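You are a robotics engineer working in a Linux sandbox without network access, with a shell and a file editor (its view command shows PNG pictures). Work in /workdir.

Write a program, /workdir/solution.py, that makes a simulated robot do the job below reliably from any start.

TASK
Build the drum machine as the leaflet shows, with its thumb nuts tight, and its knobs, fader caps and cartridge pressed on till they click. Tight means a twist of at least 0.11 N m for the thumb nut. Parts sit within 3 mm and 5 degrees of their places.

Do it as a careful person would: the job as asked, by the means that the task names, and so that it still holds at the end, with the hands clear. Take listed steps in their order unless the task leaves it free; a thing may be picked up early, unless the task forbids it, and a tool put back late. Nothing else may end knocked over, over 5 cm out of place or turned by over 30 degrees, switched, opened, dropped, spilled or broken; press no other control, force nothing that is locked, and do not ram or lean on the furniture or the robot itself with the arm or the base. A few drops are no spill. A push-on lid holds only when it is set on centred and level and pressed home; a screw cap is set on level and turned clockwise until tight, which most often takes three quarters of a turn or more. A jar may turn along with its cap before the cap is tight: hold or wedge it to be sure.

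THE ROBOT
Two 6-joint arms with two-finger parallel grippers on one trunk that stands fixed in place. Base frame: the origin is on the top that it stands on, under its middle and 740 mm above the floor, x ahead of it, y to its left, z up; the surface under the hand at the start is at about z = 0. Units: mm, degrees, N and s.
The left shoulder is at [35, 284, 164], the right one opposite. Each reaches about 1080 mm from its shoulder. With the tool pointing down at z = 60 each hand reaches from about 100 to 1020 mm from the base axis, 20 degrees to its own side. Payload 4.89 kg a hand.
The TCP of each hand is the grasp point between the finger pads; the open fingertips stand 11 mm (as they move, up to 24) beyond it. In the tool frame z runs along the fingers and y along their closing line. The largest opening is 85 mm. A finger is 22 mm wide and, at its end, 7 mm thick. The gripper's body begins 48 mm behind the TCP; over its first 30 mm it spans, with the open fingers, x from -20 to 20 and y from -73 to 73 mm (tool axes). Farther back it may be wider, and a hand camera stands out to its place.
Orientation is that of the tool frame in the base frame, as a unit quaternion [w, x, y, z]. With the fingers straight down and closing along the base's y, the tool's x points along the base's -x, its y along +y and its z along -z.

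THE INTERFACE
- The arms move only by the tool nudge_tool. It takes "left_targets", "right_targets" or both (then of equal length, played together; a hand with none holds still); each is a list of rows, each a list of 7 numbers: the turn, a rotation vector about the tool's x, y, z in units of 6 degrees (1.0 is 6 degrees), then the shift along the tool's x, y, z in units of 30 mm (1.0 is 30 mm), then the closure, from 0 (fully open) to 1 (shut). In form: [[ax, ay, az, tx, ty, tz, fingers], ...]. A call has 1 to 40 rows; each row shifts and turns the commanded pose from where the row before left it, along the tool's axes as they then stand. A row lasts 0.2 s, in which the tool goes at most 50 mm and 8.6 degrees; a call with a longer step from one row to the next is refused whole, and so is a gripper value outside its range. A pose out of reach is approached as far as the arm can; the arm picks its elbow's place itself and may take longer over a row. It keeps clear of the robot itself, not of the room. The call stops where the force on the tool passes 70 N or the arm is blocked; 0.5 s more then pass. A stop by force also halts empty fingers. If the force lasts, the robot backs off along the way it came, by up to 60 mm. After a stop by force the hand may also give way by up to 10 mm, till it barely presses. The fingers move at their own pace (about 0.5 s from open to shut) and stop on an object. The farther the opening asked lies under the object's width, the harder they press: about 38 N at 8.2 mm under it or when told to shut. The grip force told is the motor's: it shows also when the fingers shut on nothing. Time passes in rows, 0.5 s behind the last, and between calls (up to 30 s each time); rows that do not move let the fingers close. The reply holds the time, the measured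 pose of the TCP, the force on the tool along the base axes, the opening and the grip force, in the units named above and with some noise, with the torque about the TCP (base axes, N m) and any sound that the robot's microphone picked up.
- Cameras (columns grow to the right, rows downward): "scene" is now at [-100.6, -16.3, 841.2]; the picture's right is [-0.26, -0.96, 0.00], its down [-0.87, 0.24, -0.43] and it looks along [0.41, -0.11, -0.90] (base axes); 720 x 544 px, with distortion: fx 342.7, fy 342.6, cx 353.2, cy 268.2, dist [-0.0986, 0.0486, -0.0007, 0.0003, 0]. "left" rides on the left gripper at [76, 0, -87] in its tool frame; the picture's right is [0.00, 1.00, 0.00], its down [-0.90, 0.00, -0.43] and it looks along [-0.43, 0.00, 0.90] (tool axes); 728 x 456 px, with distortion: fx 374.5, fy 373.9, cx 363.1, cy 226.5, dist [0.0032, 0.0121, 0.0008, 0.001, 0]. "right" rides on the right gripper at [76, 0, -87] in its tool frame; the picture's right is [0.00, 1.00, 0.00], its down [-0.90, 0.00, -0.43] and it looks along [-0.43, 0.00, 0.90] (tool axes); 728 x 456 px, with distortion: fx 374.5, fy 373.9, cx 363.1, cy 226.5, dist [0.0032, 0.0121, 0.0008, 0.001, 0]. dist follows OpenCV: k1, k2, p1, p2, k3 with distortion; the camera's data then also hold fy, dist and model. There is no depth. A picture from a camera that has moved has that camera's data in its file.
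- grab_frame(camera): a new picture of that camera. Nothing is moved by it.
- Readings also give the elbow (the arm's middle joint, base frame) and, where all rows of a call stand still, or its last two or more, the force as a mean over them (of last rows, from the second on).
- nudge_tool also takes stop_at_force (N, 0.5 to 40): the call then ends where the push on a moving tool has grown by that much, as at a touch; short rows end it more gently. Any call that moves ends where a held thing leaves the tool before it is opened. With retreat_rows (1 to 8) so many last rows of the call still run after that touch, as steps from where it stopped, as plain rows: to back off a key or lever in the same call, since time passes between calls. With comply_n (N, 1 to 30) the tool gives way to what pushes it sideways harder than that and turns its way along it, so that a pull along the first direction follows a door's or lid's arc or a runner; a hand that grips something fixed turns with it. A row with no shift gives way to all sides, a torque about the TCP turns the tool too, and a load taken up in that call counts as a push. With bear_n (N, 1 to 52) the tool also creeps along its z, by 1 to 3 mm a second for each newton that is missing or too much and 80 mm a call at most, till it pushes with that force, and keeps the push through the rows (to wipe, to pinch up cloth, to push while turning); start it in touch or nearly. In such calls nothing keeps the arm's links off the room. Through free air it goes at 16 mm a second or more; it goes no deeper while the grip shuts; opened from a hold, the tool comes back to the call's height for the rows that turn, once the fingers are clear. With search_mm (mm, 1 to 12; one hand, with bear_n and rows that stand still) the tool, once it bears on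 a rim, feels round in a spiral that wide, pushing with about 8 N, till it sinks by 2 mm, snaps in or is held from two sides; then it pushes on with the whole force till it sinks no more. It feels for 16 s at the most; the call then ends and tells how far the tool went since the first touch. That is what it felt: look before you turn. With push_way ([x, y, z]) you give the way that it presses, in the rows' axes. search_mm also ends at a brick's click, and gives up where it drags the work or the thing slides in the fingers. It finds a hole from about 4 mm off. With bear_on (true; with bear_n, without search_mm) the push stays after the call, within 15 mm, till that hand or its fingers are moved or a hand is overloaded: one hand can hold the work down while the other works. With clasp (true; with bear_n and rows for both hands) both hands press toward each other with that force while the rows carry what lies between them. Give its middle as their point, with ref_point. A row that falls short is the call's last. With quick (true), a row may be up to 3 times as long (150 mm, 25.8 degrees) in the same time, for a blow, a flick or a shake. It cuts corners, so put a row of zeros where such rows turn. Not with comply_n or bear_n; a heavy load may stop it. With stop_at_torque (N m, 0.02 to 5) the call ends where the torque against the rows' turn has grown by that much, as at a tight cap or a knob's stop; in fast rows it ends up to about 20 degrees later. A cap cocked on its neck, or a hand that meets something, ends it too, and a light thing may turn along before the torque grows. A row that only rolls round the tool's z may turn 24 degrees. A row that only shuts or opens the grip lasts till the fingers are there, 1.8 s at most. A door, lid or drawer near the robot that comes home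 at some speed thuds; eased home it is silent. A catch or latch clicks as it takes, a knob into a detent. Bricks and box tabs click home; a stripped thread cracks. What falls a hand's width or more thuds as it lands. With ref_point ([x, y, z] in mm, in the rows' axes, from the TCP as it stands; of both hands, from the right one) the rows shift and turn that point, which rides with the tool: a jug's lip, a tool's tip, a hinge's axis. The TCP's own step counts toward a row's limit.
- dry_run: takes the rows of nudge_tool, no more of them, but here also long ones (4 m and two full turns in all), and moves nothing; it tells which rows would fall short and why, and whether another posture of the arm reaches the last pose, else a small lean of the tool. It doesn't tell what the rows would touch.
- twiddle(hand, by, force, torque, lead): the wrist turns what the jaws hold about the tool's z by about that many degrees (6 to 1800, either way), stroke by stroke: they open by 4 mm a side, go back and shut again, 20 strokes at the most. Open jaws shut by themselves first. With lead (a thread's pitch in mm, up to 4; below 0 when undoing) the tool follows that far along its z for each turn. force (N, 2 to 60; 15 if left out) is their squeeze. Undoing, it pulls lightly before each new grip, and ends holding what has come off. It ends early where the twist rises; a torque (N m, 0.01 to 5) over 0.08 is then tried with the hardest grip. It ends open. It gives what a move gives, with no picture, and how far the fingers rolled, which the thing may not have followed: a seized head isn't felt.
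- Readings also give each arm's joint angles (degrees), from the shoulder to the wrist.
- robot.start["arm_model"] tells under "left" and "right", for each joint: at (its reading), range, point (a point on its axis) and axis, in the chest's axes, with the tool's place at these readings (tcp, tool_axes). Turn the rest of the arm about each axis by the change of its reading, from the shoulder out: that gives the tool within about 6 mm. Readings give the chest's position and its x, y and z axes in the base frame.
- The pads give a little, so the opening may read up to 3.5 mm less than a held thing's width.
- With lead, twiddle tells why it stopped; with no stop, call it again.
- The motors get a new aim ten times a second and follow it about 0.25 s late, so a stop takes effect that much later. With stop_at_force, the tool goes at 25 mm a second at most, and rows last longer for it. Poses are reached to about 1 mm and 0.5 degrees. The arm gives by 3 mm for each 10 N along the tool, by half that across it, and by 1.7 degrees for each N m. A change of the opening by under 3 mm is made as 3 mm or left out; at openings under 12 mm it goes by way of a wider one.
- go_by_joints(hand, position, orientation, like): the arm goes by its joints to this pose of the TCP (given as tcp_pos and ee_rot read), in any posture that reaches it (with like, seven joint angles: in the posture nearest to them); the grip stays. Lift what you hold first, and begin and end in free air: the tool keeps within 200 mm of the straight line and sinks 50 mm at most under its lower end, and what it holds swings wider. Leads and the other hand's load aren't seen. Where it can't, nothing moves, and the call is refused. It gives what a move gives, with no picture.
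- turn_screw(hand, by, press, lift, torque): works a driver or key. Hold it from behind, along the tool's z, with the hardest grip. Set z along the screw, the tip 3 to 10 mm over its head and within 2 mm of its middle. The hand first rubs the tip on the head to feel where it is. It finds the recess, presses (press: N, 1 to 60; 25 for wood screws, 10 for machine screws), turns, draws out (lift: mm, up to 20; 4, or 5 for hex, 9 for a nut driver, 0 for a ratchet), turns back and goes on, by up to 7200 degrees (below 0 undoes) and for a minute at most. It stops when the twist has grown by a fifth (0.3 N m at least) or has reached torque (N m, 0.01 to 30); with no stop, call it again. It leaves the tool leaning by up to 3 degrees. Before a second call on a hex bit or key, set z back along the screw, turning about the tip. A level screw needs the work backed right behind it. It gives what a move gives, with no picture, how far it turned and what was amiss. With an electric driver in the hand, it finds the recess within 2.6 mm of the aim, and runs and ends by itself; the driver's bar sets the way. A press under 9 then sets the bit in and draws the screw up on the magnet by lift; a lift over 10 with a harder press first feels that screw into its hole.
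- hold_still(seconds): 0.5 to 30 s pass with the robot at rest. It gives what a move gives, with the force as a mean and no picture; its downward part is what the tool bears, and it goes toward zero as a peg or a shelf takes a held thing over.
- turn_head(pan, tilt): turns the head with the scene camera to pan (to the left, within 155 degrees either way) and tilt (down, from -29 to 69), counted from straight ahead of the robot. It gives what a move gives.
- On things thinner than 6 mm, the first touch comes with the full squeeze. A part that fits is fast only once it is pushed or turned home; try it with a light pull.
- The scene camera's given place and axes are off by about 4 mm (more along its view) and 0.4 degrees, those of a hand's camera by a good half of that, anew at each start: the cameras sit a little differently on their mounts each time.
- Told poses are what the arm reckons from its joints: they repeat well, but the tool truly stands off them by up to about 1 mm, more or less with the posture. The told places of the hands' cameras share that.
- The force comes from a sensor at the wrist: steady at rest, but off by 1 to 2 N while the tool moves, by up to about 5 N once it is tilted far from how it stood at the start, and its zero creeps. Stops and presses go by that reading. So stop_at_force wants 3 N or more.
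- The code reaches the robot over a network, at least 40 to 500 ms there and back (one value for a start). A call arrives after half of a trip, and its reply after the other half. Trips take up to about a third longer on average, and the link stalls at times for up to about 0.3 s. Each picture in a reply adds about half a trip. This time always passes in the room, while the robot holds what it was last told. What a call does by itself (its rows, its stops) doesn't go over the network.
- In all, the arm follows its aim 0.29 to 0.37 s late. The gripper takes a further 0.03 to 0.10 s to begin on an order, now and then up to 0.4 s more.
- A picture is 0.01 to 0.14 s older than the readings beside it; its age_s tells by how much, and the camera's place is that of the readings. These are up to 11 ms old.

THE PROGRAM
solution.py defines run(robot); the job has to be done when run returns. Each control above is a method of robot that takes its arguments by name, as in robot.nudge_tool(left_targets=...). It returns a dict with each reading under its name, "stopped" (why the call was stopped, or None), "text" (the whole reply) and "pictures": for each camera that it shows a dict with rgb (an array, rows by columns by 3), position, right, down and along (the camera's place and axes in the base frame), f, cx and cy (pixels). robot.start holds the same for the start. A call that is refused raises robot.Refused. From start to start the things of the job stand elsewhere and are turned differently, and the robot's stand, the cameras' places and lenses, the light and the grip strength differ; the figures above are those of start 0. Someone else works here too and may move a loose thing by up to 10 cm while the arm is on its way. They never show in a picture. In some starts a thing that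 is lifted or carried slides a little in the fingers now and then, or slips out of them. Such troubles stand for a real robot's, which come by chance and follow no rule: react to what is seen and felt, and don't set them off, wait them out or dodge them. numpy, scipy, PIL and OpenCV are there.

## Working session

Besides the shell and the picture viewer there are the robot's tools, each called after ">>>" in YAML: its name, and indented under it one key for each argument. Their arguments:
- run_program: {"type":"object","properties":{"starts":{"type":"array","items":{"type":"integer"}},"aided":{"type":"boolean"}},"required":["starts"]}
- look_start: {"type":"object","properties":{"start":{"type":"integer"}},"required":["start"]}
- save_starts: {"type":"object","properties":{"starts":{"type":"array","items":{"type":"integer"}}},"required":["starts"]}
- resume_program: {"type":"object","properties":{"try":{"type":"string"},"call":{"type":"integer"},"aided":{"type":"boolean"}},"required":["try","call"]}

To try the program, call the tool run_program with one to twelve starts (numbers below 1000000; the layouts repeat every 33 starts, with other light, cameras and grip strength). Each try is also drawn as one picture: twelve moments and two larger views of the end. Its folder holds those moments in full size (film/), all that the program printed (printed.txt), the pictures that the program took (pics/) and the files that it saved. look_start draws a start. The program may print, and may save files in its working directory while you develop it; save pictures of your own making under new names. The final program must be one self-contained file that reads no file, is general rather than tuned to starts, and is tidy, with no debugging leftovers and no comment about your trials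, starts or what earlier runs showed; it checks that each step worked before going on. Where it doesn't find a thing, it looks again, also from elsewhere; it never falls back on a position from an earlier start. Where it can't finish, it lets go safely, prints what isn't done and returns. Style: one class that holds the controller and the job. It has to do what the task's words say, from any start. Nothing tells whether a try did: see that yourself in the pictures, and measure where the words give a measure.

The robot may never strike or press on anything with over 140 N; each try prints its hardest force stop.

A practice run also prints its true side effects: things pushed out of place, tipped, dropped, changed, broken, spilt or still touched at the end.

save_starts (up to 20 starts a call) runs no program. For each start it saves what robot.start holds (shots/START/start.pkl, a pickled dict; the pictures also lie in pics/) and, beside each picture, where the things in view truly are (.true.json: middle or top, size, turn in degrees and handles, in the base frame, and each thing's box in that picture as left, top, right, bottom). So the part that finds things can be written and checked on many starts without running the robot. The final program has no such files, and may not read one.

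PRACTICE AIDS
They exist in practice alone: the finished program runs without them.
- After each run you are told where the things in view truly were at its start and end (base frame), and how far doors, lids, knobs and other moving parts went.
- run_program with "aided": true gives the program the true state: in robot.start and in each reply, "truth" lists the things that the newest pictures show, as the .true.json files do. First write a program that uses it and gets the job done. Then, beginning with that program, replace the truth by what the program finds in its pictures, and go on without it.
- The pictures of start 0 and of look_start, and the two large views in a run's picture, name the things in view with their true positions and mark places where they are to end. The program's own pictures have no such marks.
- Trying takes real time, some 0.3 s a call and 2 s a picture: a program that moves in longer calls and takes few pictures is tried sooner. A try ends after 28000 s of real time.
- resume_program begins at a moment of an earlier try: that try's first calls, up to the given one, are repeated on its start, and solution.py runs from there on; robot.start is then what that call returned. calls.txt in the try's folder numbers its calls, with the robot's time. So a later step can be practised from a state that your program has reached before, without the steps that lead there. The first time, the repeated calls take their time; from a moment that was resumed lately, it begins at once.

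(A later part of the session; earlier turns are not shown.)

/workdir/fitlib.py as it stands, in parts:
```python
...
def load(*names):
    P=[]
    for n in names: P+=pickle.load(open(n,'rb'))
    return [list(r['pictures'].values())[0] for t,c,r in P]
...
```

```bash
cd /workdir && ls && cat src/a_geom.py && cat lib1.py
```

```text
fing.pkl
fitlib.py
geo.py
lib0.py
lib1.py
m1.py
m2.py
m3.py
m4.py
m5.py
m6.py
m7.py
m7b.py
pics
runs
shots
solution.py
src
start0
view
import itertools
from types import SimpleNamespace

import cv2
import numpy as np
from scipy.ndimage import gaussian_filter1d
from scipy.spatial.transform import Rotation


# ---------------------------------------------------------------- poses (4 x 4, mm and degrees)

def shift(x=0.0, y=0.0, z=0.0):
    pose = np.eye(4)
    pose[:3, 3] = x, y, z
    return pose


def turn(x=0.0, y=0.0, z=0.0):
    """The turn by a rotation vector."""
    pose = np.eye(4)
    pose[:3, :3] = cv2.Rodrigues(np.radians([x, y, z], dtype=float))[0]
    return pose


def flat(x, y, yaw, z=0.0):
    return shift(x, y, z) @ turn(z=yaw)


def inverse(pose):
    return np.linalg.inv(pose)


def apply(pose, points):
    return np.asarray(points, float) @ pose[:3, :3].T + pose[:3, 3]


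def rotvec(pose):
    return Rotation.from_matrix(pose[:3, :3]).as_rotvec(degrees=True)


def heading(pose):
    return np.degrees(np.arctan2(pose[1, 0], pose[0, 0]))


def lean(pose):
    """The angle between the pose's z axis and the vertical."""
    return np.degrees(np.arccos(min(1.0, abs(pose[2, 2]))))


def apart(a, b):
    """The distance and the angle between two poses."""
    return np.linalg.norm(a[:3, 3] - b[:3, 3]), np.linalg.norm(rotvec(inverse(a) @ b))


def raised(pose, dz):
    return shift(z=dz) @ pose


def at_height(pose, z):
    return raised(pose, z - pose[2, 3])


def unit(v):
    return v / (np.linalg.norm(v, axis=-1, keepdims=True) + 1e-12)


def wrap(angle):
    return (angle + 180.0) % 360.0 - 180.0


DOWN = turn(y=180)


# ---------------------------------------------------------------- the arms
# The left arm mirrors the right one, so all of this is worked out for the right arm.

HANDS = ("right", "left")
ARM_BASE = np.array([60.0, -420.0, 164.0])
UPPER_ARM, FOREARM, WRIST_SIDE, WRIST_LINK, TOOL_LENGTH = 425.0, 392.0, 134.0, 100.0, 242.0
JOINT_RANGE = np.array([[-168, 168], [-93, 110], [12, 162], [-64, 271], [20, 160], [-171, 171]])
MIRROR = np.diag([1.0, -1.0, 1.0, 1.0])
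UP = np.array([0.0, 0.0, 1.0])


def as_right(hand, pose):
    return pose if hand == "right" else MIRROR @ pose @ MIRROR


def arm_links(joints):
    """Points along the right arm, its sideways axis and its tool pose."""
    pan, lift, elbow, pitch, swing, roll = np.radians(joints)
    ahead, side = np.array([np.cos(pan), np.sin(pan), 0]), np.array([-np.sin(pan), np.cos(pan), 0])

    def along(angle):
        return np.sin(angle) * ahead + np.cos(angle) * UP

    bend = ARM_BASE + UPPER_ARM * along(lift)
    wrist = bend + FOREARM * along(lift + elbow)
    link = along(lift + elbow - pitch + np.pi / 2)
    centre = wrist + WRIST_SIDE * side + WRIST_LINK * link
    z = np.sin(swing) * np.cross(side, link) + np.cos(swing) * side
    x = -np.cos(roll) * link - np.sin(roll) * np.cross(z, link)
    tool = np.eye(4)
    tool[:3] = np.column_stack([x, np.cross(z, x), z, centre + TOOL_LENGTH * z])
    return SimpleNamespace(bend=bend, wrist=wrist, link=link, centre=centre, side=side, tool=tool)


def arm_joints(hand, pose):
    """The joint angles (elbow up) that give this tool pose, or None."""
    pose = as_right(hand, pose)
    x, z = pose[:3, 0], pose[:3, 2]
    centre = pose[:3, 3] - TOOL_LENGTH * z - ARM_BASE
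    radius = np.hypot(centre[0], centre[1])
    if radius < WRIST_SIDE + 10:
        return None
    pan = np.arctan2(centre[1], centre[0]) - np.arcsin(WRIST_SIDE / radius)
    ahead, side = np.array([np.cos(pan), np.sin(pan), 0]), np.array([-np.sin(pan), np.cos(pan), 0])
    link = unit(np.cross(z, side))
    wrist = centre - WRIST_LINK * link
    out, up = wrist @ ahead, wrist[2]
    cosine = (out ** 2 + up ** 2 - UPPER_ARM ** 2 - FOREARM ** 2) / (2 * UPPER_ARM * FOREARM)
    if abs(cosine) > 1:
        return None
    elbow = np.arccos(cosine)
    lift = np.arctan2(out, up) - np.arctan2(FOREARM * np.sin(elbow), UPPER_ARM + FOREARM * cosine)
    pitch = lift + elbow + np.arctan2(link[2], link @ ahead)
    roll = np.arctan2(-x @ np.cross(z, link), -x @ link)
    return np.degrees([pan, lift, elbow, pitch, np.arccos(z @ side), roll])


def route(hand, start, end):
    """Tool poses from start to end, even in the joints and in height, or None."""
    first, last = arm_joints(hand, start), arm_joints(hand, end)
    if first is None or last is None:
        return None
    count = int(max(apart(start, end)[0] / 80, np.abs(last - first).max() / 40, abs(last[0] - first[0]) / 10)) + 1
    return [at_height(as_right(hand, arm_links(first + t * (last - first)).tool),
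                      start[2, 3] + t * (end[2, 3] - start[2, 3]))
            for t in np.linspace(0, 1, count + 1)[1:]]


def rows_along(start, poses, opening, step, angle):
    """The rows of nudge_tool that lead from start through the poses."""
    rows, closure = [], float(np.clip(1 - opening / 85.0, 0, 1))
    for pose in poses:
        spin = rotvec(inverse(start) @ pose)
        count = int(max(apart(start, pose)[0] / step, np.linalg.norm(spin) / angle)) + 1
        stride = (pose[:3, 3] - start[:3, 3]) / count
        for i in range(count):
            axes = (start @ turn(*spin * i / count))[:3, :3]
            rows.append([*map(float, spin / count / 6), *map(float, axes.T @ stride / 30), closure])
        start = pose
    return rows


def tip_reach(opening):
    """How far the fingertips stand beyond the TCP."""
    return np.sqrt(57.0 ** 2 - (opening / 2 - 5.6) ** 2) - 32.4
import pickle,re
class X:
    def __init__(s,robot):
        s.r=robot; s.last=robot.start; s.w={h:(85 if s.last[h+'_gripper_force']<5 else 0) if s.last[h+'_width']>80 or s.last[h+'_gripper_force']>5 else s.last[h+'_width'] for h in HANDS}; s.pics=[]
        s.aim={h:s.tool(h) for h in HANDS}
    def tool(s,h):
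        q=s.last[h+'_ee_rot'];T=shift(*s.last[h+'_tcp_pos']);T[:3,:3]=Rotation.from_quat(q[1:]+q[:1]).as_matrix();return T
    def move(s,h,poses,w=None,step=40,angle=8,still=1,say=None,**k):
        if w is not None: s.w[h]=w
        rows=rows_along(s.aim[h],poses,s.w[h],step,angle);rows+=[[0]*6+[float(np.clip(1-s.w[h]/85,0,1))]]*still
        for i in range(0,len(rows),40): s.last=s.r.nudge_tool(**{h+'_targets':rows[i:i+40]},**k)
        if poses: s.aim[h]=poses[-1]
        if s.last['stopped'] or apart(s.aim[h],s.tool(h))[0]>3 or 'bear_n' in k: s.aim[h]=s.tool(h)
        if say is not None or s.last['stopped']: s.say(h,say)
        return s.last
    def say(s,h,t):
        r=s.last;known=[a+b for a in HANDS for b in ('_tcp_pos','_ee_rot','_wrist_force','_moment','_width','_gripper_force','_joint angles','_elbow'," joints allow a turn about the tool's z of")]+['stopped','text','clock','chest position','chest axes','head pan, tilt','truth','pictures']
        print(t,r[h+'_tcp_pos'],'F',r[h+'_wrist_force'],'M',r[h+'_moment'],'w',r[h+'_width'],r[h+'_gripper_force'],r['stopped'] or '',{k:v for k,v in r.items() if k not in known} or '')
    def go(s,h,T,**k): return s.move(h,route(h,s.aim[h],T),**k)
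    def grab(s,c,tag=''):
        r=s.r.grab_frame(camera=c); s.pics.append(((tag,s.last),c,r)); return r
    def save(s): pickle.dump(s.pics,open('pics.pkl','wb'))
```

```bash
cd /workdir && cat geo.py fitlib.py m6.py && cat m7b.py
```

```text
import numpy as np, cv2, pickle
from scipy.spatial.transform import Rotation as Rot
from PIL import Image
def Rz(a): return Rot.from_euler('z',a,degrees=True).as_matrix()
def R_of(q): return Rot.from_quat([q[1],q[2],q[3],q[0]]).as_matrix()
class Cam:
    def __init__(s,p,fix=None):
        s.rgb=p['rgb']; s.p=np.array(p['position'],float)
        R=np.array([p['right'],p['down'],p['along']],float).T
        u,_,v=np.linalg.svd(R); s.R=u@v
        if fix is not None:
            s.p=s.p+s.R@fix[:3]; s.R=s.R@Rot.from_rotvec(fix[3:6],degrees=True).as_matrix()
        s.K=np.array([[p['f'],0,p['cx']],[0,p['fy'],p['cy']],[0,0,1]]); s.d=np.array(p['dist'],float)
    def proj(s,P):
        P=np.asarray(P,float); c=(P-s.p)@s.R
        x=c[...,0]/c[...,2]; y=c[...,1]/c[...,2]; r2=x*x+y*y; k1,k2,p1,p2,k3=s.d
        g=1+r2*(k1+r2*(k2+r2*k3))
        return np.stack([s.K[0,0]*(x*g+2*p1*x*y+p2*(r2+2*x*x))+s.K[0,2],s.K[1,1]*(y*g+p1*(r2+2*y*y)+2*p2*x*y)+s.K[1,2]],-1)
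    def ray(s,uv):
        n=cv2.undistortPoints(np.asarray(uv,float).reshape(-1,1,2),s.K,s.d).reshape(-1,2)
        return np.c_[n,np.ones(len(n))]@s.R.T
    def back(s,uv,z):
        d=s.ray(uv); return s.p+d*((z-s.p[2])/d[:,2])[:,None]
    def ortho(s,o,yaw,xr,yr,z,res):
        X,Y=np.meshgrid(np.arange(xr[0],xr[1],res),np.arange(yr[1],yr[0],-res))
        P=np.stack([X,Y,np.full_like(X,z)],-1)@Rz(yaw).T+[o[0],o[1],0]
        uv=s.proj(P).astype(np.float32)
        return cv2.remap(s.rgb,uv[...,0],uv[...,1],cv2.INTER_CUBIC)
def grid(im,xr,yr,res,step=10):
    im=im.copy()
    for x in np.arange(np.ceil(xr[0]/step)*step,xr[1],step):
        u=int(round((x-xr[0])/res)); im[:8,u:u+1]=255; im[::6,u:u+1]=(255,0,255); cv2.putText(im,'%d'%x,(u-8,20),0,.33,(255,255,255),1)
    for y in np.arange(np.ceil(yr[0]/step)*step,yr[1],step):
        v=int(round((yr[1]-y)/res)); im[v:v+1,:8]=255; im[v:v+1,::6]=(255,0,255); cv2.putText(im,'%d'%y,(10,v+4),0,.33,(255,255,255),1)
    return im
def tile(L,n,name):
    L=list(L)
    while len(L)%n: L.append(np.zeros_like(L[0]))
    Image.fromarray(np.vstack([np.hstack(L[i:i+n]) for i in range(0,len(L),n)])).save(name)
from geo import *
from scipy.optimize import least_squares
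from scipy.ndimage import gaussian_filter1d
def seg(a,b,step=3,trim=.12):
    a=np.array(a,float);b=np.array(b,float);L=np.linalg.norm(b-a)
    n=step if isinstance(step,int) else 4
    t=np.linspace(trim,1-trim,n)[:,None]
    return np.c_[a+(b-a)*t,np.tile((b-a)/L,(n,1))]
def rect(x,y,z,hx,hy,n=4):
    c=[(x-hx,y-hy,z),(x+hx,y-hy,z),(x+hx,y+hy,z),(x-hx,y+hy,z)]
    return np.vstack([seg(c[i],c[(i+1)%4],n) for i in range(4)])
def circ(x,y,z,r,n=12):
    a=np.arange(n)*2*np.pi/n
    return np.c_[x+r*np.cos(a),y+r*np.sin(a),np.full(n,z),-np.sin(a),np.cos(a),np.zeros(n)]
def search(c,W,T,reach):
    uv=c.proj(W);t=c.proj(W+.1*T)-uv;t/=np.linalg.norm(t,axis=1)[:,None]+1e-12;n=np.c_[t[:,1],-t[:,0]]
    s=np.arange(-reach-2,reach+2.01,.5)
    img=c.rgb.astype(np.float32)
    pr=0
    for k in (-1,0,1):
        q=(uv[:,None]+n[:,None]*s[None,:,None]+k*t[:,None]).astype(np.float32)
        pr=pr+cv2.remap(img,q[...,0],q[...,1],cv2.INTER_LINEAR,borderMode=cv2.BORDER_REPLICATE)/3
    g=np.linalg.norm(gaussian_filter1d(pr,1.,axis=1,order=1),axis=2)*2
    i=np.argmax(g[:,4:-4],1)+4;r=np.arange(len(i));a,b,d=g[r,i-1],g[r,i],g[r,i+1]
    off=s[i]+.25*(a-d)/np.minimum(a-2*b+d,-1e-6)
    h,w=img.shape[:2]
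    ok=(b>=a)&(b>=d)&(b>6)&(uv[:,0]>5)&(uv[:,0]<w-5)&(uv[:,1]>5)&(uv[:,1]<h-5)&(((W-c.p)@c.R[:,2])>20)
    return uv+n*off[:,None],n,ok
def fingers(uv):
    u=np.abs(uv[:,0]-364);v=uv[:,1]
    return (v>272)&(u>115)&(u<175+(v-272)*1.6)
def load(*names):
    P=[]
    for n in names: P+=pickle.load(open(n,'rb'))
    return [list(r['pictures'].values())[0] for t,c,r in P]
def bundle(pics,model,d0,pose0,fix0=None,free_fix=True,reaches=(8,5,3,2,2),pv=.3,show=None,zoom=1):
    keys=list(d0);nk=len(keys);nv=len(pics)
    x=np.r_[list(d0.values()),pose0,np.zeros(6) if fix0 is None else fix0,np.zeros(3*nv)]; x0=x.copy()
    def parts(x):
        d=dict(zip(keys,x[:nk]));po=x[nk:nk+3];fx=x[nk+3:nk+9]
        cams=[Cam(p,fx) for p in pics]
        for i,c in enumerate(cams): c.p=c.p+x[nk+9+3*i:nk+12+3*i]
        R=Rz(po[2]);o=np.r_[po[:2],0]
        return d,R,o,cams
    def W(d,R,o,c,eye):
        M=model(d,eye); return M[:,:3]@R.T+o,M[:,3:]@R.T
    for it,reach in enumerate(reaches):
        d,R,o,cams=parts(x);obs=[]
        for c in cams:
            eye=R.T@(c.p-o);w,t=W(d,R,o,c,eye);q,n,ok=search(c,w,t,reach);ok&=~fingers(q);obs.append((eye,q,n,ok))
        def f(x):
            d,R,o,cams=parts(x);r=[]
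            for c,(eye,q,n,ok) in zip(cams,obs): r.append(((c.proj(W(d,R,o,c,eye)[0])-q)*n).sum(1)[ok])
            return np.concatenate(r+[(x[:nk]-x0[:nk])*.03,x[nk+9:]*.3/pv,(x-x0)[nk+3:nk+9]*(np.array([.15]*3+[1]*3) if free_fix else 100)])
        for k in range(4):
            r=f(x);J=np.stack([(f(x+1e-4*e)-r)/1e-4 for e in np.eye(len(x))],1) if k==0 else J
            w=1/(1+(r/(reach*.2))**2);w[-(nk+3*nv+6):]=1
            x=x-np.linalg.solve(J.T@(J*w[:,None])+1e-6*np.eye(len(x)),J.T@(w*r))
    r=f(x);print('median res',np.median(abs(r)),len(r))
    d,R,o,cams=parts(x)
    print({k:round(float(v),2) for k,v in d.items()});print('pose',x[nk:nk+3].round(2),'fix',x[nk+3:nk+9].round(2),'perview',x[nk+9:].reshape(-1,3).std(0).round(2))
    ims=[]
    for c in cams:
        im=cv2.resize((255*(c.rgb/255.)**.75).astype(np.uint8),None,fx=zoom,fy=zoom,interpolation=cv2.INTER_CUBIC);uv=(c.proj(W(d,R,o,c,R.T@(c.p-o))[0])+.5)*zoom-.5
        for u,v in uv:
            if abs(u)<1e4 and abs(v)<1e4: cv2.circle(im,(int(u*16),int(v*16)),12,(255,0,255),-1,cv2.LINE_AA,4)
        ims.append(im)
    return d,x[nk:nk+3],x[nk+3:nk+9],ims
def cyl_sides(x,y,z0,z1,r,eye,n=4,r1=None):
    v=np.array([eye[0]-x,eye[1]-y]);v/=np.linalg.norm(v);s=np.array([-v[1],v[0]]);r1=r if r1 is None else r1
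    return np.vstack([seg((x+k*r*s[0],y+k*r*s[1],z0),(x+k*r1*s[0],y+k*r1*s[1],z1),n) for k in (1,-1)])
from fitlib import *
np.set_printoptions(suppress=True,precision=2,linewidth=150)
P=pickle.load(open('runs/005_start3/pics.pkl','rb'))
M=np.array([R_of(t[1][c+'_ee_rot']).T@(np.array(r['pictures'][c]['position'])-t[1][c+'_tcp_pos']) for t,c,r in P])
print(M[8:35].mean(0),M[8:35].std(0),M[35:].mean(0),M[35:].std(0))
a=np.radians(25.5);s,c_=np.sin(a),np.cos(a)
def nominal(p): return dict(p,position=[75.8,0,-87.7],right=[0,1,0],down=[-c_,0,-s],along=[-s,0,c_])
pics=[]
for k in range(33):
    st=pickle.load(open(f'shots/{k}/start.pkl','rb'))
    pics+=[nominal(st['pictures'][h]) for h in('left','right')]
def model(d):
    L=[seg((-11,42.5,-24),(-11,42.5,7),10,0),seg((-7,42.5,d['zt']),(7,42.5,d['zt']),6,0),seg((11,44,d['zs']),(11,48.5,d['zs']),4,0),
       seg((11,d['yi'],-24),(11,d['yi'],6),8,0),seg((11,d['yo'],-24),(11,d['yo'],-4),6,0),seg((11,45,d['zr']),(11,49,d['zr']),4,0)]
    L[0][:,0]=-d['xf']
    L=np.vstack(L);return np.vstack([L,L*[1,-1,1,1,-1,1]])
d=dict(zt=11,zs=10.3,yi=43.7,yo=50,zr=-26.5,xf=11)
F=np.zeros((66,6));SIG=np.array([1.5]*3+[.25]*3)
def one(p,d,f,reaches):
    Mo=model(d)
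    for reach in reaches:
        c=Cam(p,f);q,n,ok=search(c,Mo[:,:3],Mo[:,3:],reach)
        def g(f): return np.r_[((Cam(p,f).proj(Mo[:,:3])-q)*n).sum(1)[ok]/.4,f/SIG]
        r=g(f);J=np.stack([(g(f+1e-4*e)-r)/1e-4 for e in np.eye(6)],1)
        for k in range(5):
            r=g(f);w=1/(1+(r*.4/(reach*.2))**2);w[-6:]=1;f=f-np.linalg.solve(J.T@(J*w[:,None]),J.T@(w*r))
    return f,q,n,ok
def coarse(p,d):
    Mo=model(d);g=cv2.GaussianBlur(np.log(p['rgb'].mean(2)+8).astype(np.float32),(0,0),1.2);gx=cv2.Sobel(g,-1,1,0);gy=cv2.Sobel(g,-1,0,1);best=(-1,)
    for dx in np.arange(-5,5.1,.5):
      for dy in np.arange(-5,5.1,.5):
        for dz in (-4,-2,0,2,4):
            c=Cam(p);c.p=c.p+c.R@[dx,dy,dz];uv=c.proj(Mo[:,:3]);t=c.proj(Mo[:,:3]+.1*Mo[:,3:])-uv;t/=np.linalg.norm(t,axis=1)[:,None];u,v=np.clip(np.round(uv).astype(int),0,[727,455]).T
            sc=np.minimum(abs(gx[v,u]*t[:,1]-gy[v,u]*t[:,0]),.8).sum()
            if sc>best[0]: best=(sc,np.array([dx,dy,dz,0,0,0.]))
    return best[1]
if __name__=='__main__':
  F=np.array([coarse(p,d) for p in pics])
  for it in range(6):
    O=[one(p,d,f,(3,2,2)) for p,f in zip(pics,F)];F=np.array([o[0] for o in O])
    keys=list(d);x=np.r_[list(d.values()),np.zeros(6)]
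    def h(x): 
        Mo=model(dict(zip(keys,x)));return np.concatenate([((Cam(p,o[0]+x[6:]).proj(Mo[:,:3])-o[1])*o[2]).sum(1)[o[3]] for p,o in zip(pics,O)]+[(x[6:]+F.mean(0))[[1,3,4,5]]*30])
    r=least_squares(h,x,loss='cauchy',f_scale=.4);d=dict(zip(keys,r.x));F=F+r.x[6:]
    print({k:round(float(v),2) for k,v in d.items()},F.mean(0),F.std(0),np.median(abs(r.fun)))
  print(F[6:8]); pickle.dump((d,F),open('fing.pkl','wb'))
  print(np.array([np.median(abs(((Cam(p,o[0]).proj(model(d)[:,:3])-o[1])*o[2]).sum(1))) for p,o in zip(pics,O)]))
  st=pickle.load(open('shots/3/start.pkl','rb'))
  for i in (20,21,22,23,24,25): print(one(nominal(P[i][2]['pictures']['right']),d,F[7],(2,2))[0])
exec(open('src/a_geom.py').read())
import pickle,re,collections
from scipy.optimize import least_squares
np.set_printoptions(suppress=True,precision=1,linewidth=160)
D=pickle.load(open('runs/007_start3/dry.pkl','rb'))
S=[]
for A,B,w,n,m,t in D:
    g=re.search(r'\(row (\d+): ([^;]*); short by ([\d.]+)',t);d=B[:3,3]-A[:3,3];L=np.linalg.norm(d)
    if not g: S.append((B,w,'free'));continue
    k=int(g[1])-n
    if k<=1 or 'meet' not in g[2]: continue
    S.append((shift(*d*(k/m-float(g[3])/L))@A,w,g[2][-9:]))
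print(collections.Counter(s[2] for s in S))
print(np.array([s[0][:3,3] for s in S if s[2]=='other arm'])[:12].T)
S=[s for s in S if s[2]!='other arm']
Ls=[arm_links(arm_joints('right',s[0])) for s in S]
G={k:np.array([getattr(l,k) for l in Ls]) for k in vars(Ls[0])};W=np.array([85 for s in S])[:,None];free=np.array([s[2]=='free' for s in S])
def dist(a,b,c,d):
    t=np.linspace(0,1,12)[None,:,None];p=a[:,None]+(b-a)[:,None]*t;c=np.broadcast_to(c,a.shape)[:,None];e=np.broadcast_to(d,a.shape)[:,None]-c
    u=np.clip(((p-c)*e).sum(-1)/((e*e).sum(-1)+1e-9),0,1);return np.linalg.norm(p-c-u[...,None]*e,axis=-1).min(1)
p0=dict(body=42,wr=48,kn=20,ky=15,kz=45,cam=25,camx=80,camz=-95,camy=0,w2=60,w2a=0,w1=50,w1a=30,fore=50,up=72,sh=65,sha=150,base=75,mast=25,mx=0,mtx=-40,fin=13,el=65,ela=150,mf=40,mfz=40)
def gaps(p):
    T=G['tool'];o,X,Y,Z=T[:,:3,3],T[:,:3,0],T[:,:3,1],T[:,:3,2];s=G['side'];B=ARM_BASE+0*s
    c=o+p['camx']*X+p['camz']*Z;k=o-p['kz']*Z;hy=W/2+p['ky']
    M=dict(body=(o-90*Z,o-150*Z,p['body']),wr=(o-170*Z,o-260*Z,p['wr']),kn=(k-hy*Y,k+hy*Y,p['kn']),fin=(o-W/2*Y,o+W/2*Y,p['fin']),cam=(c-p['camy']*Y,c+p['camy']*Y,p['cam']),
        w2=(G['centre'],G['centre']-(100+p['w2a'])*G['link'],p['w2']),w1=(G['wrist']-p['w1a']*s,G['wrist']+134*s,p['w1']),fore=(G['bend']+7*s,G['wrist']+7*s,p['fore']),up=(B+138*s,G['bend']+138*s,p['up']),el=(G['bend'],G['bend']+p['ela']*s,p['el']))
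    F=dict(up=M['up'],sh=(B,B+p['sha']*s,p['sh']),base=(B*[1,1,0],B,p['base']),mast=(np.array([p['mx'],0,0]),np.array([p['mtx'],0,800]),p['mast']),mf=(np.zeros(3),np.array([0,0,p['mfz']]),p['mf']))
    out={}
    for a,(a0,a1,r) in M.items():
        for b,(b0,b1,q) in F.items():
            if a in('fore','up','el') and b!='mast': continue
            out[a,b]=dist(a0,a1,b0,b1)-r-q
    return out
keys=list(p0);x0=np.array(list(p0.values()),float)
def f(x):
    g=np.min(list(gaps(dict(zip(keys,x))).values()),0);return np.r_[np.where(free,np.minimum(g,0),g),(x-x0)*.3]
r=least_squares(f,x0,loss='soft_l1',f_scale=3,max_nfev=40);p=dict(zip(keys,r.x));print({k:round(v) for k,v in p.items()})
g=gaps(p);names=list(g);V=np.array(list(g.values()));am=V.argmin(0)
for i,n in enumerate(names):
    m=(am==i)&~free
    if m.sum(): print(n,m.sum(),np.percentile(V[i,m],[5,25,50,75,95]))
print('all',np.percentile(V.min(0)[~free],[1,5,25,50,75,95,99]))
```

View /workdir/start0/pics/000_scene.png

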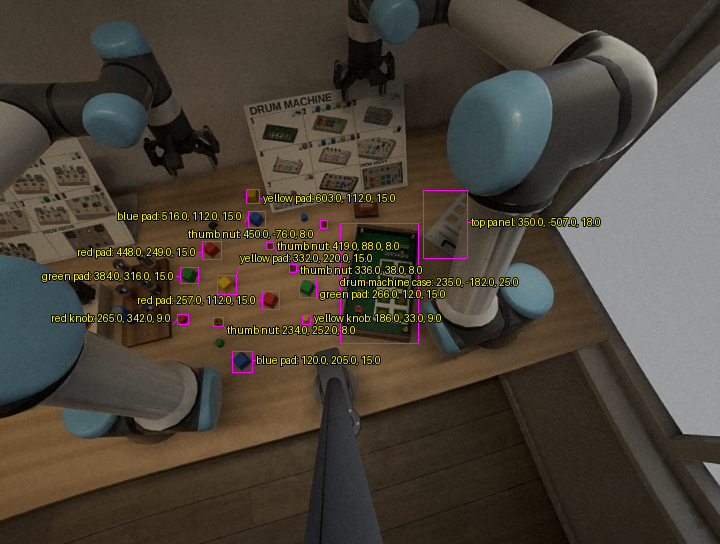

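```bash
cd /workdir && ls shots/3 shots/3/pics view runs runs/* | head -120; cat shots/3/pics/*scene*.true.json | head -c 2500
```

```text
runs:
002_start1
004_start3
005_start3
006_start3
007_start3

runs/002_start1:
pics

runs/004_start3:
calls.txt
film
film.png
pics
pics.pkl
printed.txt
solution.py

runs/005_start3:
calls.txt
film
film.png
pics
pics.pkl
printed.txt
solution.py

runs/006_start3:
calls.txt
film
film.png
pics
pics.pkl
printed.txt
solution.py

runs/007_start3:
calls.txt
dry.pkl
film
film.png
pics
printed.txt
solution.py

shots/3:
pics
start.pkl

shots/3/pics:
000_left.json
000_left.png
000_left.true.json
000_right.json
000_right.png
000_right.true.json
000_scene.json
000_scene.png
000_scene.true.json

view:
a.png
b.png
c.png
sc0.png
sc1.png
sc2.png
sc3.png
{"time_s": 0.0, "things": [{"name": "drum machine case", "centre": [313.0, -100.0, 25.0], "size": [310.0, 170.0, 50.0], "yaw": -90.0, "tilt": 0, "foot_top_z": [0.0, 50.0], "box": [274, 201, 413, 293]}, {"name": "red pad", "centre": [83.0, 139.0, 15.0], "size": [32.0, 32.0, 30.0], "yaw": -63.0, "tilt": 0, "foot_top_z": [0.0, 30.0], "box": [252, 351, 273, 372]}, {"name": "red pad", "centre": [290.0, 144.0, 15.0], "size": [32.0, 32.0, 30.0], "yaw": -115.0, "tilt": 0, "foot_top_z": [0.0, 30.0], "box": [238, 269, 256, 286]}, {"name": "yellow pad", "centre": [291.0, 201.0, 15.0], "size": [32.0, 32.0, 30.0], "yaw": -86.0, "tilt": 0, "foot_top_z": [0.0, 30.0], "box": [215, 273, 232, 291]}, {"name": "yellow pad", "centre": [377.0, 152.0, 15.0], "size": [32.0, 32.0, 30.0], "yaw": -50.0, "tilt": 0, "foot_top_z": [0.0, 30.0], "box": [229, 237, 249, 256]}, {"name": "green pad", "centre": [148.0, 217.0, 15.0], "size": [32.0, 32.0, 30.0], "yaw": 28.0, "tilt": 0, "foot_top_z": [0.0, 30.0], "box": [213, 331, 235, 351]},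 {"name": "green pad", "centre": [244.0, 312.0, 15.0], "size": [32.0, 32.0, 30.0], "yaw": 70.0, "tilt": 0, "foot_top_z": [0.0, 30.0], "box": [169, 303, 189, 320]}, {"name": "blue pad", "centre": [456.0, 300.0, 15.0], "size": [32.0, 32.0, 30.0], "yaw": -104.0, "tilt": 0, "foot_top_z": [0.0, 30.0], "box": [170, 225, 187, 240]}, {"name": "blue pad", "centre": [531.0, 155.0, 15.0], "size": [32.0, 32.0, 30.0], "yaw": 169.0, "tilt": 0, "foot_top_z": [0.0, 30.0], "box": [223, 189, 238, 205]}, {"name": "top panel", "centre": [267.0, -469.0, 18.0], "size": [290.0, 170.0, 35.0], "yaw": -105.0, "tilt": 0, "foot_top_z": [0.0, 36.0], "box": [428, 203, 509, 262]}, {"name": "thumb nut", "centre": [493.0, -53.0, 8.0], "size": [20.0, 20.0, 15.0], "yaw": 119.0, "tilt": 0, "foot_top_z": [0.0, 15.0], "box": [306, 188, 314, 197]}, {"name": "thumb nut", "centre": [577.0, 231.0, 8.0], "size": [20.0, 20.0, 15.0], "yaw": 163.0, "tilt": 0, "foot_top_z": [0.0, 15.0], "box": [198, 186, 206, 194]}, {"name": "thumb nut", "centre": [219.0, 174.0, 8.0], "size": [20.0, 20.0, 15.0], "yaw": -37.0, "tilt": 0, "foot_top_z": [0.0, 15.0], "box": [234, 303, 243, 313]}, {"name": "thumb nut", "centre": [154.0, 136.0, 8.0], "size": [20.0, 20.0, 15.0], "yaw": 99.0, "tilt": 0, "foot_top_z": [0.0, 15.0], "box": [254, 325, 263, 335]}, {"name": "red knob", "centre": [474.0, 111.0, 9.0], "size": [20.0, 20.0, 18.0], "yaw": 49.0, "tilt": 0, "foot_top_z": [0.0, 18.0], "box": [246, 207, 255, 217]}, {"name": "y
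```

```bash
cd /workdir && python3 -c "
import json,pickle
for t in json.load(open('shots/3/pics/000_scene.true.json'))['things']: print(t['name'],t['centre'],t['yaw'])
from geo import *
for n in ('004','005','006'):
    P=pickle.load(open(f'runs/{n}_start3/pics.pkl','rb'))
    for i,(t,c,r) in enumerate(P):
        p=r['pictures'][c]; print(n,i,t if isinstance(t,str) else t[0],c,np.round(p['position']),np.round(p['along'],1))
" | cut -c1-110 | awk 'NR<=17 || NR%2==0'; cat m4.py | head -60
```

```text
drum machine case [313.0, -100.0, 25.0] -90.0
red pad [83.0, 139.0, 15.0] -63.0
red pad [290.0, 144.0, 15.0] -115.0
yellow pad [291.0, 201.0, 15.0] -86.0
yellow pad [377.0, 152.0, 15.0] -50.0
green pad [148.0, 217.0, 15.0] 28.0
green pad [244.0, 312.0, 15.0] 70.0
blue pad [456.0, 300.0, 15.0] -104.0
blue pad [531.0, 155.0, 15.0] 169.0
top panel [267.0, -469.0, 18.0] -105.0
thumb nut [493.0, -53.0, 8.0] 119.0
thumb nut [577.0, 231.0, 8.0] 163.0
thumb nut [219.0, 174.0, 8.0] -37.0
thumb nut [154.0, 136.0, 8.0] 99.0
red knob [474.0, 111.0, 9.0] 49.0
yellow knob [180.0, -76.0, 9.0] 121.0
004 0 leaf right [ 364. -149.  377.] [ 0.8  0.  -0.6]
004 1 leaf right [415. -40. 307.] [ 0.8 -0.  -0.6]
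004 3 leaf right [ 414. -260.  308.] [ 0.8  0.  -0.6]
004 5 leaf right [ 399. -149.  226.] [ 0.7 -0.  -0.7]
004 7 leaf right [374. -39. 175.] [ 0.7 -0.  -0.8]
004 9 leaf right [ 373. -259.  176.] [ 0.6 -0.  -0.8]
004 11 case right [ 238. -100.  287.] [ 0.4  0.  -0.9]
004 13 case right [279. -19. 210.] [ 0. -0. -1.]
004 15 case right [ 279. -180.  211.] [ 0.  0. -1.]
004 17 cart right [ 355. -280.  187.] [ 0.4  0.  -0.9]
004 19 panel right [ 264. -460.  288.] [ 0.4 -0.  -0.9]
004 21 parts left [184. 170. 177.] [ 0.4  0.  -0.9]
004 23  scene [-102.  -15.  840.] [ 0.4 -0.1 -0.9]
005 1 grip right [324. -99. 287.] [ 0.4  0.  -0.9]
005 3 grip right [324. -99. 287.] [ 0.4  0.  -0.9]
005 5 grip right [324. -99. 287.] [ 0.4  0.  -0.9]
005 7 grip right [324. -99. 287.] [ 0.4  0.  -0.9]
005 9 cal right [ 313. -175.  238.] [-0.   0.4 -0.9]
005 11 cal right [378. -62. 238.] [-0.4 -0.2 -0.9]
005 13 case right [377. -60. 238.] [-0.4 -0.2 -0.9]
005 15 case right [376. -57. 237.] [-0.4 -0.2 -0.9]
005 17 case right [ 290. -245.  163.] [-0.   0.4 -0.9]
005 19 case right [370. -55. 162.] [-0.   0.4 -0.9]
005 21 case right [ 181. -188.  109.] [ 0.8  0.  -0.6]
005 23 case right [ 267. -189.  108.] [ 0.8  0.  -0.6]
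005 25 cart right [ 455. -335.  147.] [ 0.   0.4 -0.9]
005 27 panel right [ 324. -399.  288.] [ 0.4  0.  -0.9]
005 29 panel right [ 352. -507.  311.] [-0.3  0.3 -0.9]
005 31 panel right [ 412. -398.  217.] [-0.6  0.  -0.8]
005 33 panel right [ 305. -437.  126.] [ 0.2  0.7 -0.7]
005 35 part left [300. 152. 144.] [ 0.4 -0.  -0.9]
005 37 part left [301. 237.  80.] [ 0.6 -0.7 -0.5]
005 39 part left [218. 250. 143.] [-0.  -0.4 -0.9]
005 41 part left [361. 180. 142.] [ 0.4 -0.  -0.9]
005 43 part left [356. 260.  74.] [ 0.6 -0.6 -0.4]
005 45 part left [420. 170. 142.] [-0.  -0.4 -0.9]
006 0 mast right [ 265. -187.  217.] [-0.4  0.2 -0.9]
006 2 mast right [274. -32. 188.] [-0.4  0.1 -0.9]
006 4  scene [-102.  -15.  840.] [ 0.4 -0.1 -0.9]
from fitlib import *
A=load('runs/004_start3/pics.pkl','runs/005_start3/pics.pkl')
def box(hx,hy,z0,z1,tx=None,ty=None):
    tx=tx or hx;ty=ty or hy
    return np.array([(a*hx,b*hy,z0) for a in(-1,1) for b in (-1,1)]+[(a*tx,b*ty,z1) for a in(-1,1) for b in (-1,1)],float)
def cone(r0,r1,z0,z1,n=32):
    a=np.arange(n)*2*np.pi/n;c=np.c_[np.cos(a),np.sin(a)]
    return np.vstack([np.c_[c*r0,np.full(n,z0)],np.c_[c*r1,np.full(n,z1)]])
def sil(c,pieces,step=3):
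    U=[c.proj(p).astype(np.float32) for p in pieces];H=[cv2.convexHull(u,returnPoints=False)[:,0] for u in U];out=[]
    for k,(u,h) in enumerate(zip(U,H)):
        for i,j in zip(h,np.roll(h,-1)):
            n=max(1,int(np.linalg.norm(u[i]-u[j])/step))
            for t in (np.arange(n)+.5)/n:
                q=u[i]*(1-t)+u[j]*t
                if all(cv2.pointPolygonTest(U[m][H[m]],(float(q[0]),float(q[1])),True)<-.01 for m in range(len(U)) if m!=k): out.append((k,i,j,t))
    return out
def pts(pieces,S):
    a=np.array([pieces[k][i] for k,i,j,t in S]);b=np.array([pieces[k][j] for k,i,j,t in S]);t=np.array([s[3] for s in S])[:,None]
    return a*(1-t)+b*t,(b-a)/np.linalg.norm(b-a,axis=1)[:,None]
def fit(ix,model,d0,pose,fx,R0=np.eye(3),zmin=-1):
    keys=list(d0);nk=len(keys);x=np.r_[list(d0.values()),pose,np.zeros(3*len(ix))];x0=x.copy();cams=[Cam(A[i],fx) for i in ix]
    def P(x,v): return [p@Rz(x[nk+2]).T+[x[nk],x[nk+1],0]+x[nk+3+3*v:nk+6+3*v] for p in model(dict(zip(keys,x)))]
    for reach in (10,7,5,4,3,2,2):
        obs=[]
        for v,c in enumerate(cams):
            S=sil(c,P(x,v));w,t=pts(P(x,v),S);q,n,ok=search(c,w,t,reach);obs.append((S,q,n,ok&(w[:,2]>zmin)))
        def f(x): return np.concatenate([((c.proj(pts(P(x,v),S)[0])-q)*n).sum(1)[ok] for v,(c,(S,q,n,ok)) in enumerate(zip(cams,obs))]+[(x-x0)[:nk]*(.3 if reach<6 else 10),x[nk+3:]*.5])
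        r=f(x);J=np.stack([(f(x+1e-4*e)-r)/1e-4 for e in np.eye(len(x))],1)
        for k in range(4):
            r=f(x);w=1/(1+(r/(reach*.25))**2);w[-(nk+3*len(ix)):]=1
            x=x-np.linalg.solve(J.T@(J*w[:,None])+1e-3*np.eye(len(x)),J.T@(w*r))
    print({k:round(float(v),2) for k,v in zip(keys,x)},x[nk:].round(1),np.median(abs(f(x))))
    out=[]
    for v,c in list(enumerate(cams))[-3:]:
        uv=c.proj(pts(P(x,v),sil(c,P(x,v)))[0]);m=uv.mean(0).astype(int);r=int(abs(uv-m).max()+10)
        im=cv2.resize(np.pad(c.rgb,((r,r),(r,r),(0,0)))[m[1]:m[1]+2*r,m[0]:m[0]+2*r],(260,260),interpolation=cv2.INTER_CUBIC)
        for u in ((uv-m+r+.5)*130/r-.5): cv2.circle(im,(int(u[0]*16),int(u[1]*16)),10,(255,0,255),-1,cv2.LINE_AA,4)
        out.append(im[::-1,::-1])
    return out
if __name__=='__main__':
    L=[];fl=np.zeros(6);fr=np.array([-0.09,0.24,-1.63,-0.02,-0.27,0.31])
    L+=fit([20,21,59,60,61],lambda d:[box(d['f'],d['f'],d['z0'],d['hf']),np.vstack([box(d['b'],d['b'],3,d['h']-2,d['t'],d['t']),box(d['t']-1.5,d['t']-1.5,3,d['h'])])],dict(z0=0,f=16,hf=4,b=14.5,t=14.5,h=30),[377,152,-50],fl)
    L+=fit([21,63,64,62][:3],lambda d:[cone(d['r'],d['r'],d['z0'],d['h'])],dict(r=10,z0=4,h=15),[219,174,0],fl)
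    L+=fit([20,22,65,66,67],lambda d:[cone(d['f'],d['f'],d['z0'],d['hf']),cone(d['b'],d['t'],2,d['h'])],dict(z0=0,f=10,hf=2,b=9,t=8,h=18),[438,180,0],fl)
    def cap(d): return [(np.vstack([box(d['l'],d['w'],0,d['s']),box(d['tl'],d['tw'],0,d['h'])])-[0,0,8])@np.array([[1,0,0],[0,0,-1],[0,1,0]])+[0,0,d['z0']]]
    L+=fit([20,22,68,69,70],cap,dict(l=11,w=6,s=11,tl=8,tw=4.5,h=16,z0=6),[421,90,-98],fl)
    L+=fit([9,17,19,48,49,50],lambda d:[box(d['l'],d['w'],d['z0'],d['h'])],dict(l=21,w=5,z0=15,h=48),[457,-260,-92],fr,zmin=22)
    L+=fit([9,17,19,48,49,50],lambda d:[box(d['l'],d['w'],d['z0'],d['h'])],dict(l=35,w=20,z0=0,h=16),[457,-260,-92],fr)
    tile(L,6,'view/a.png')
```

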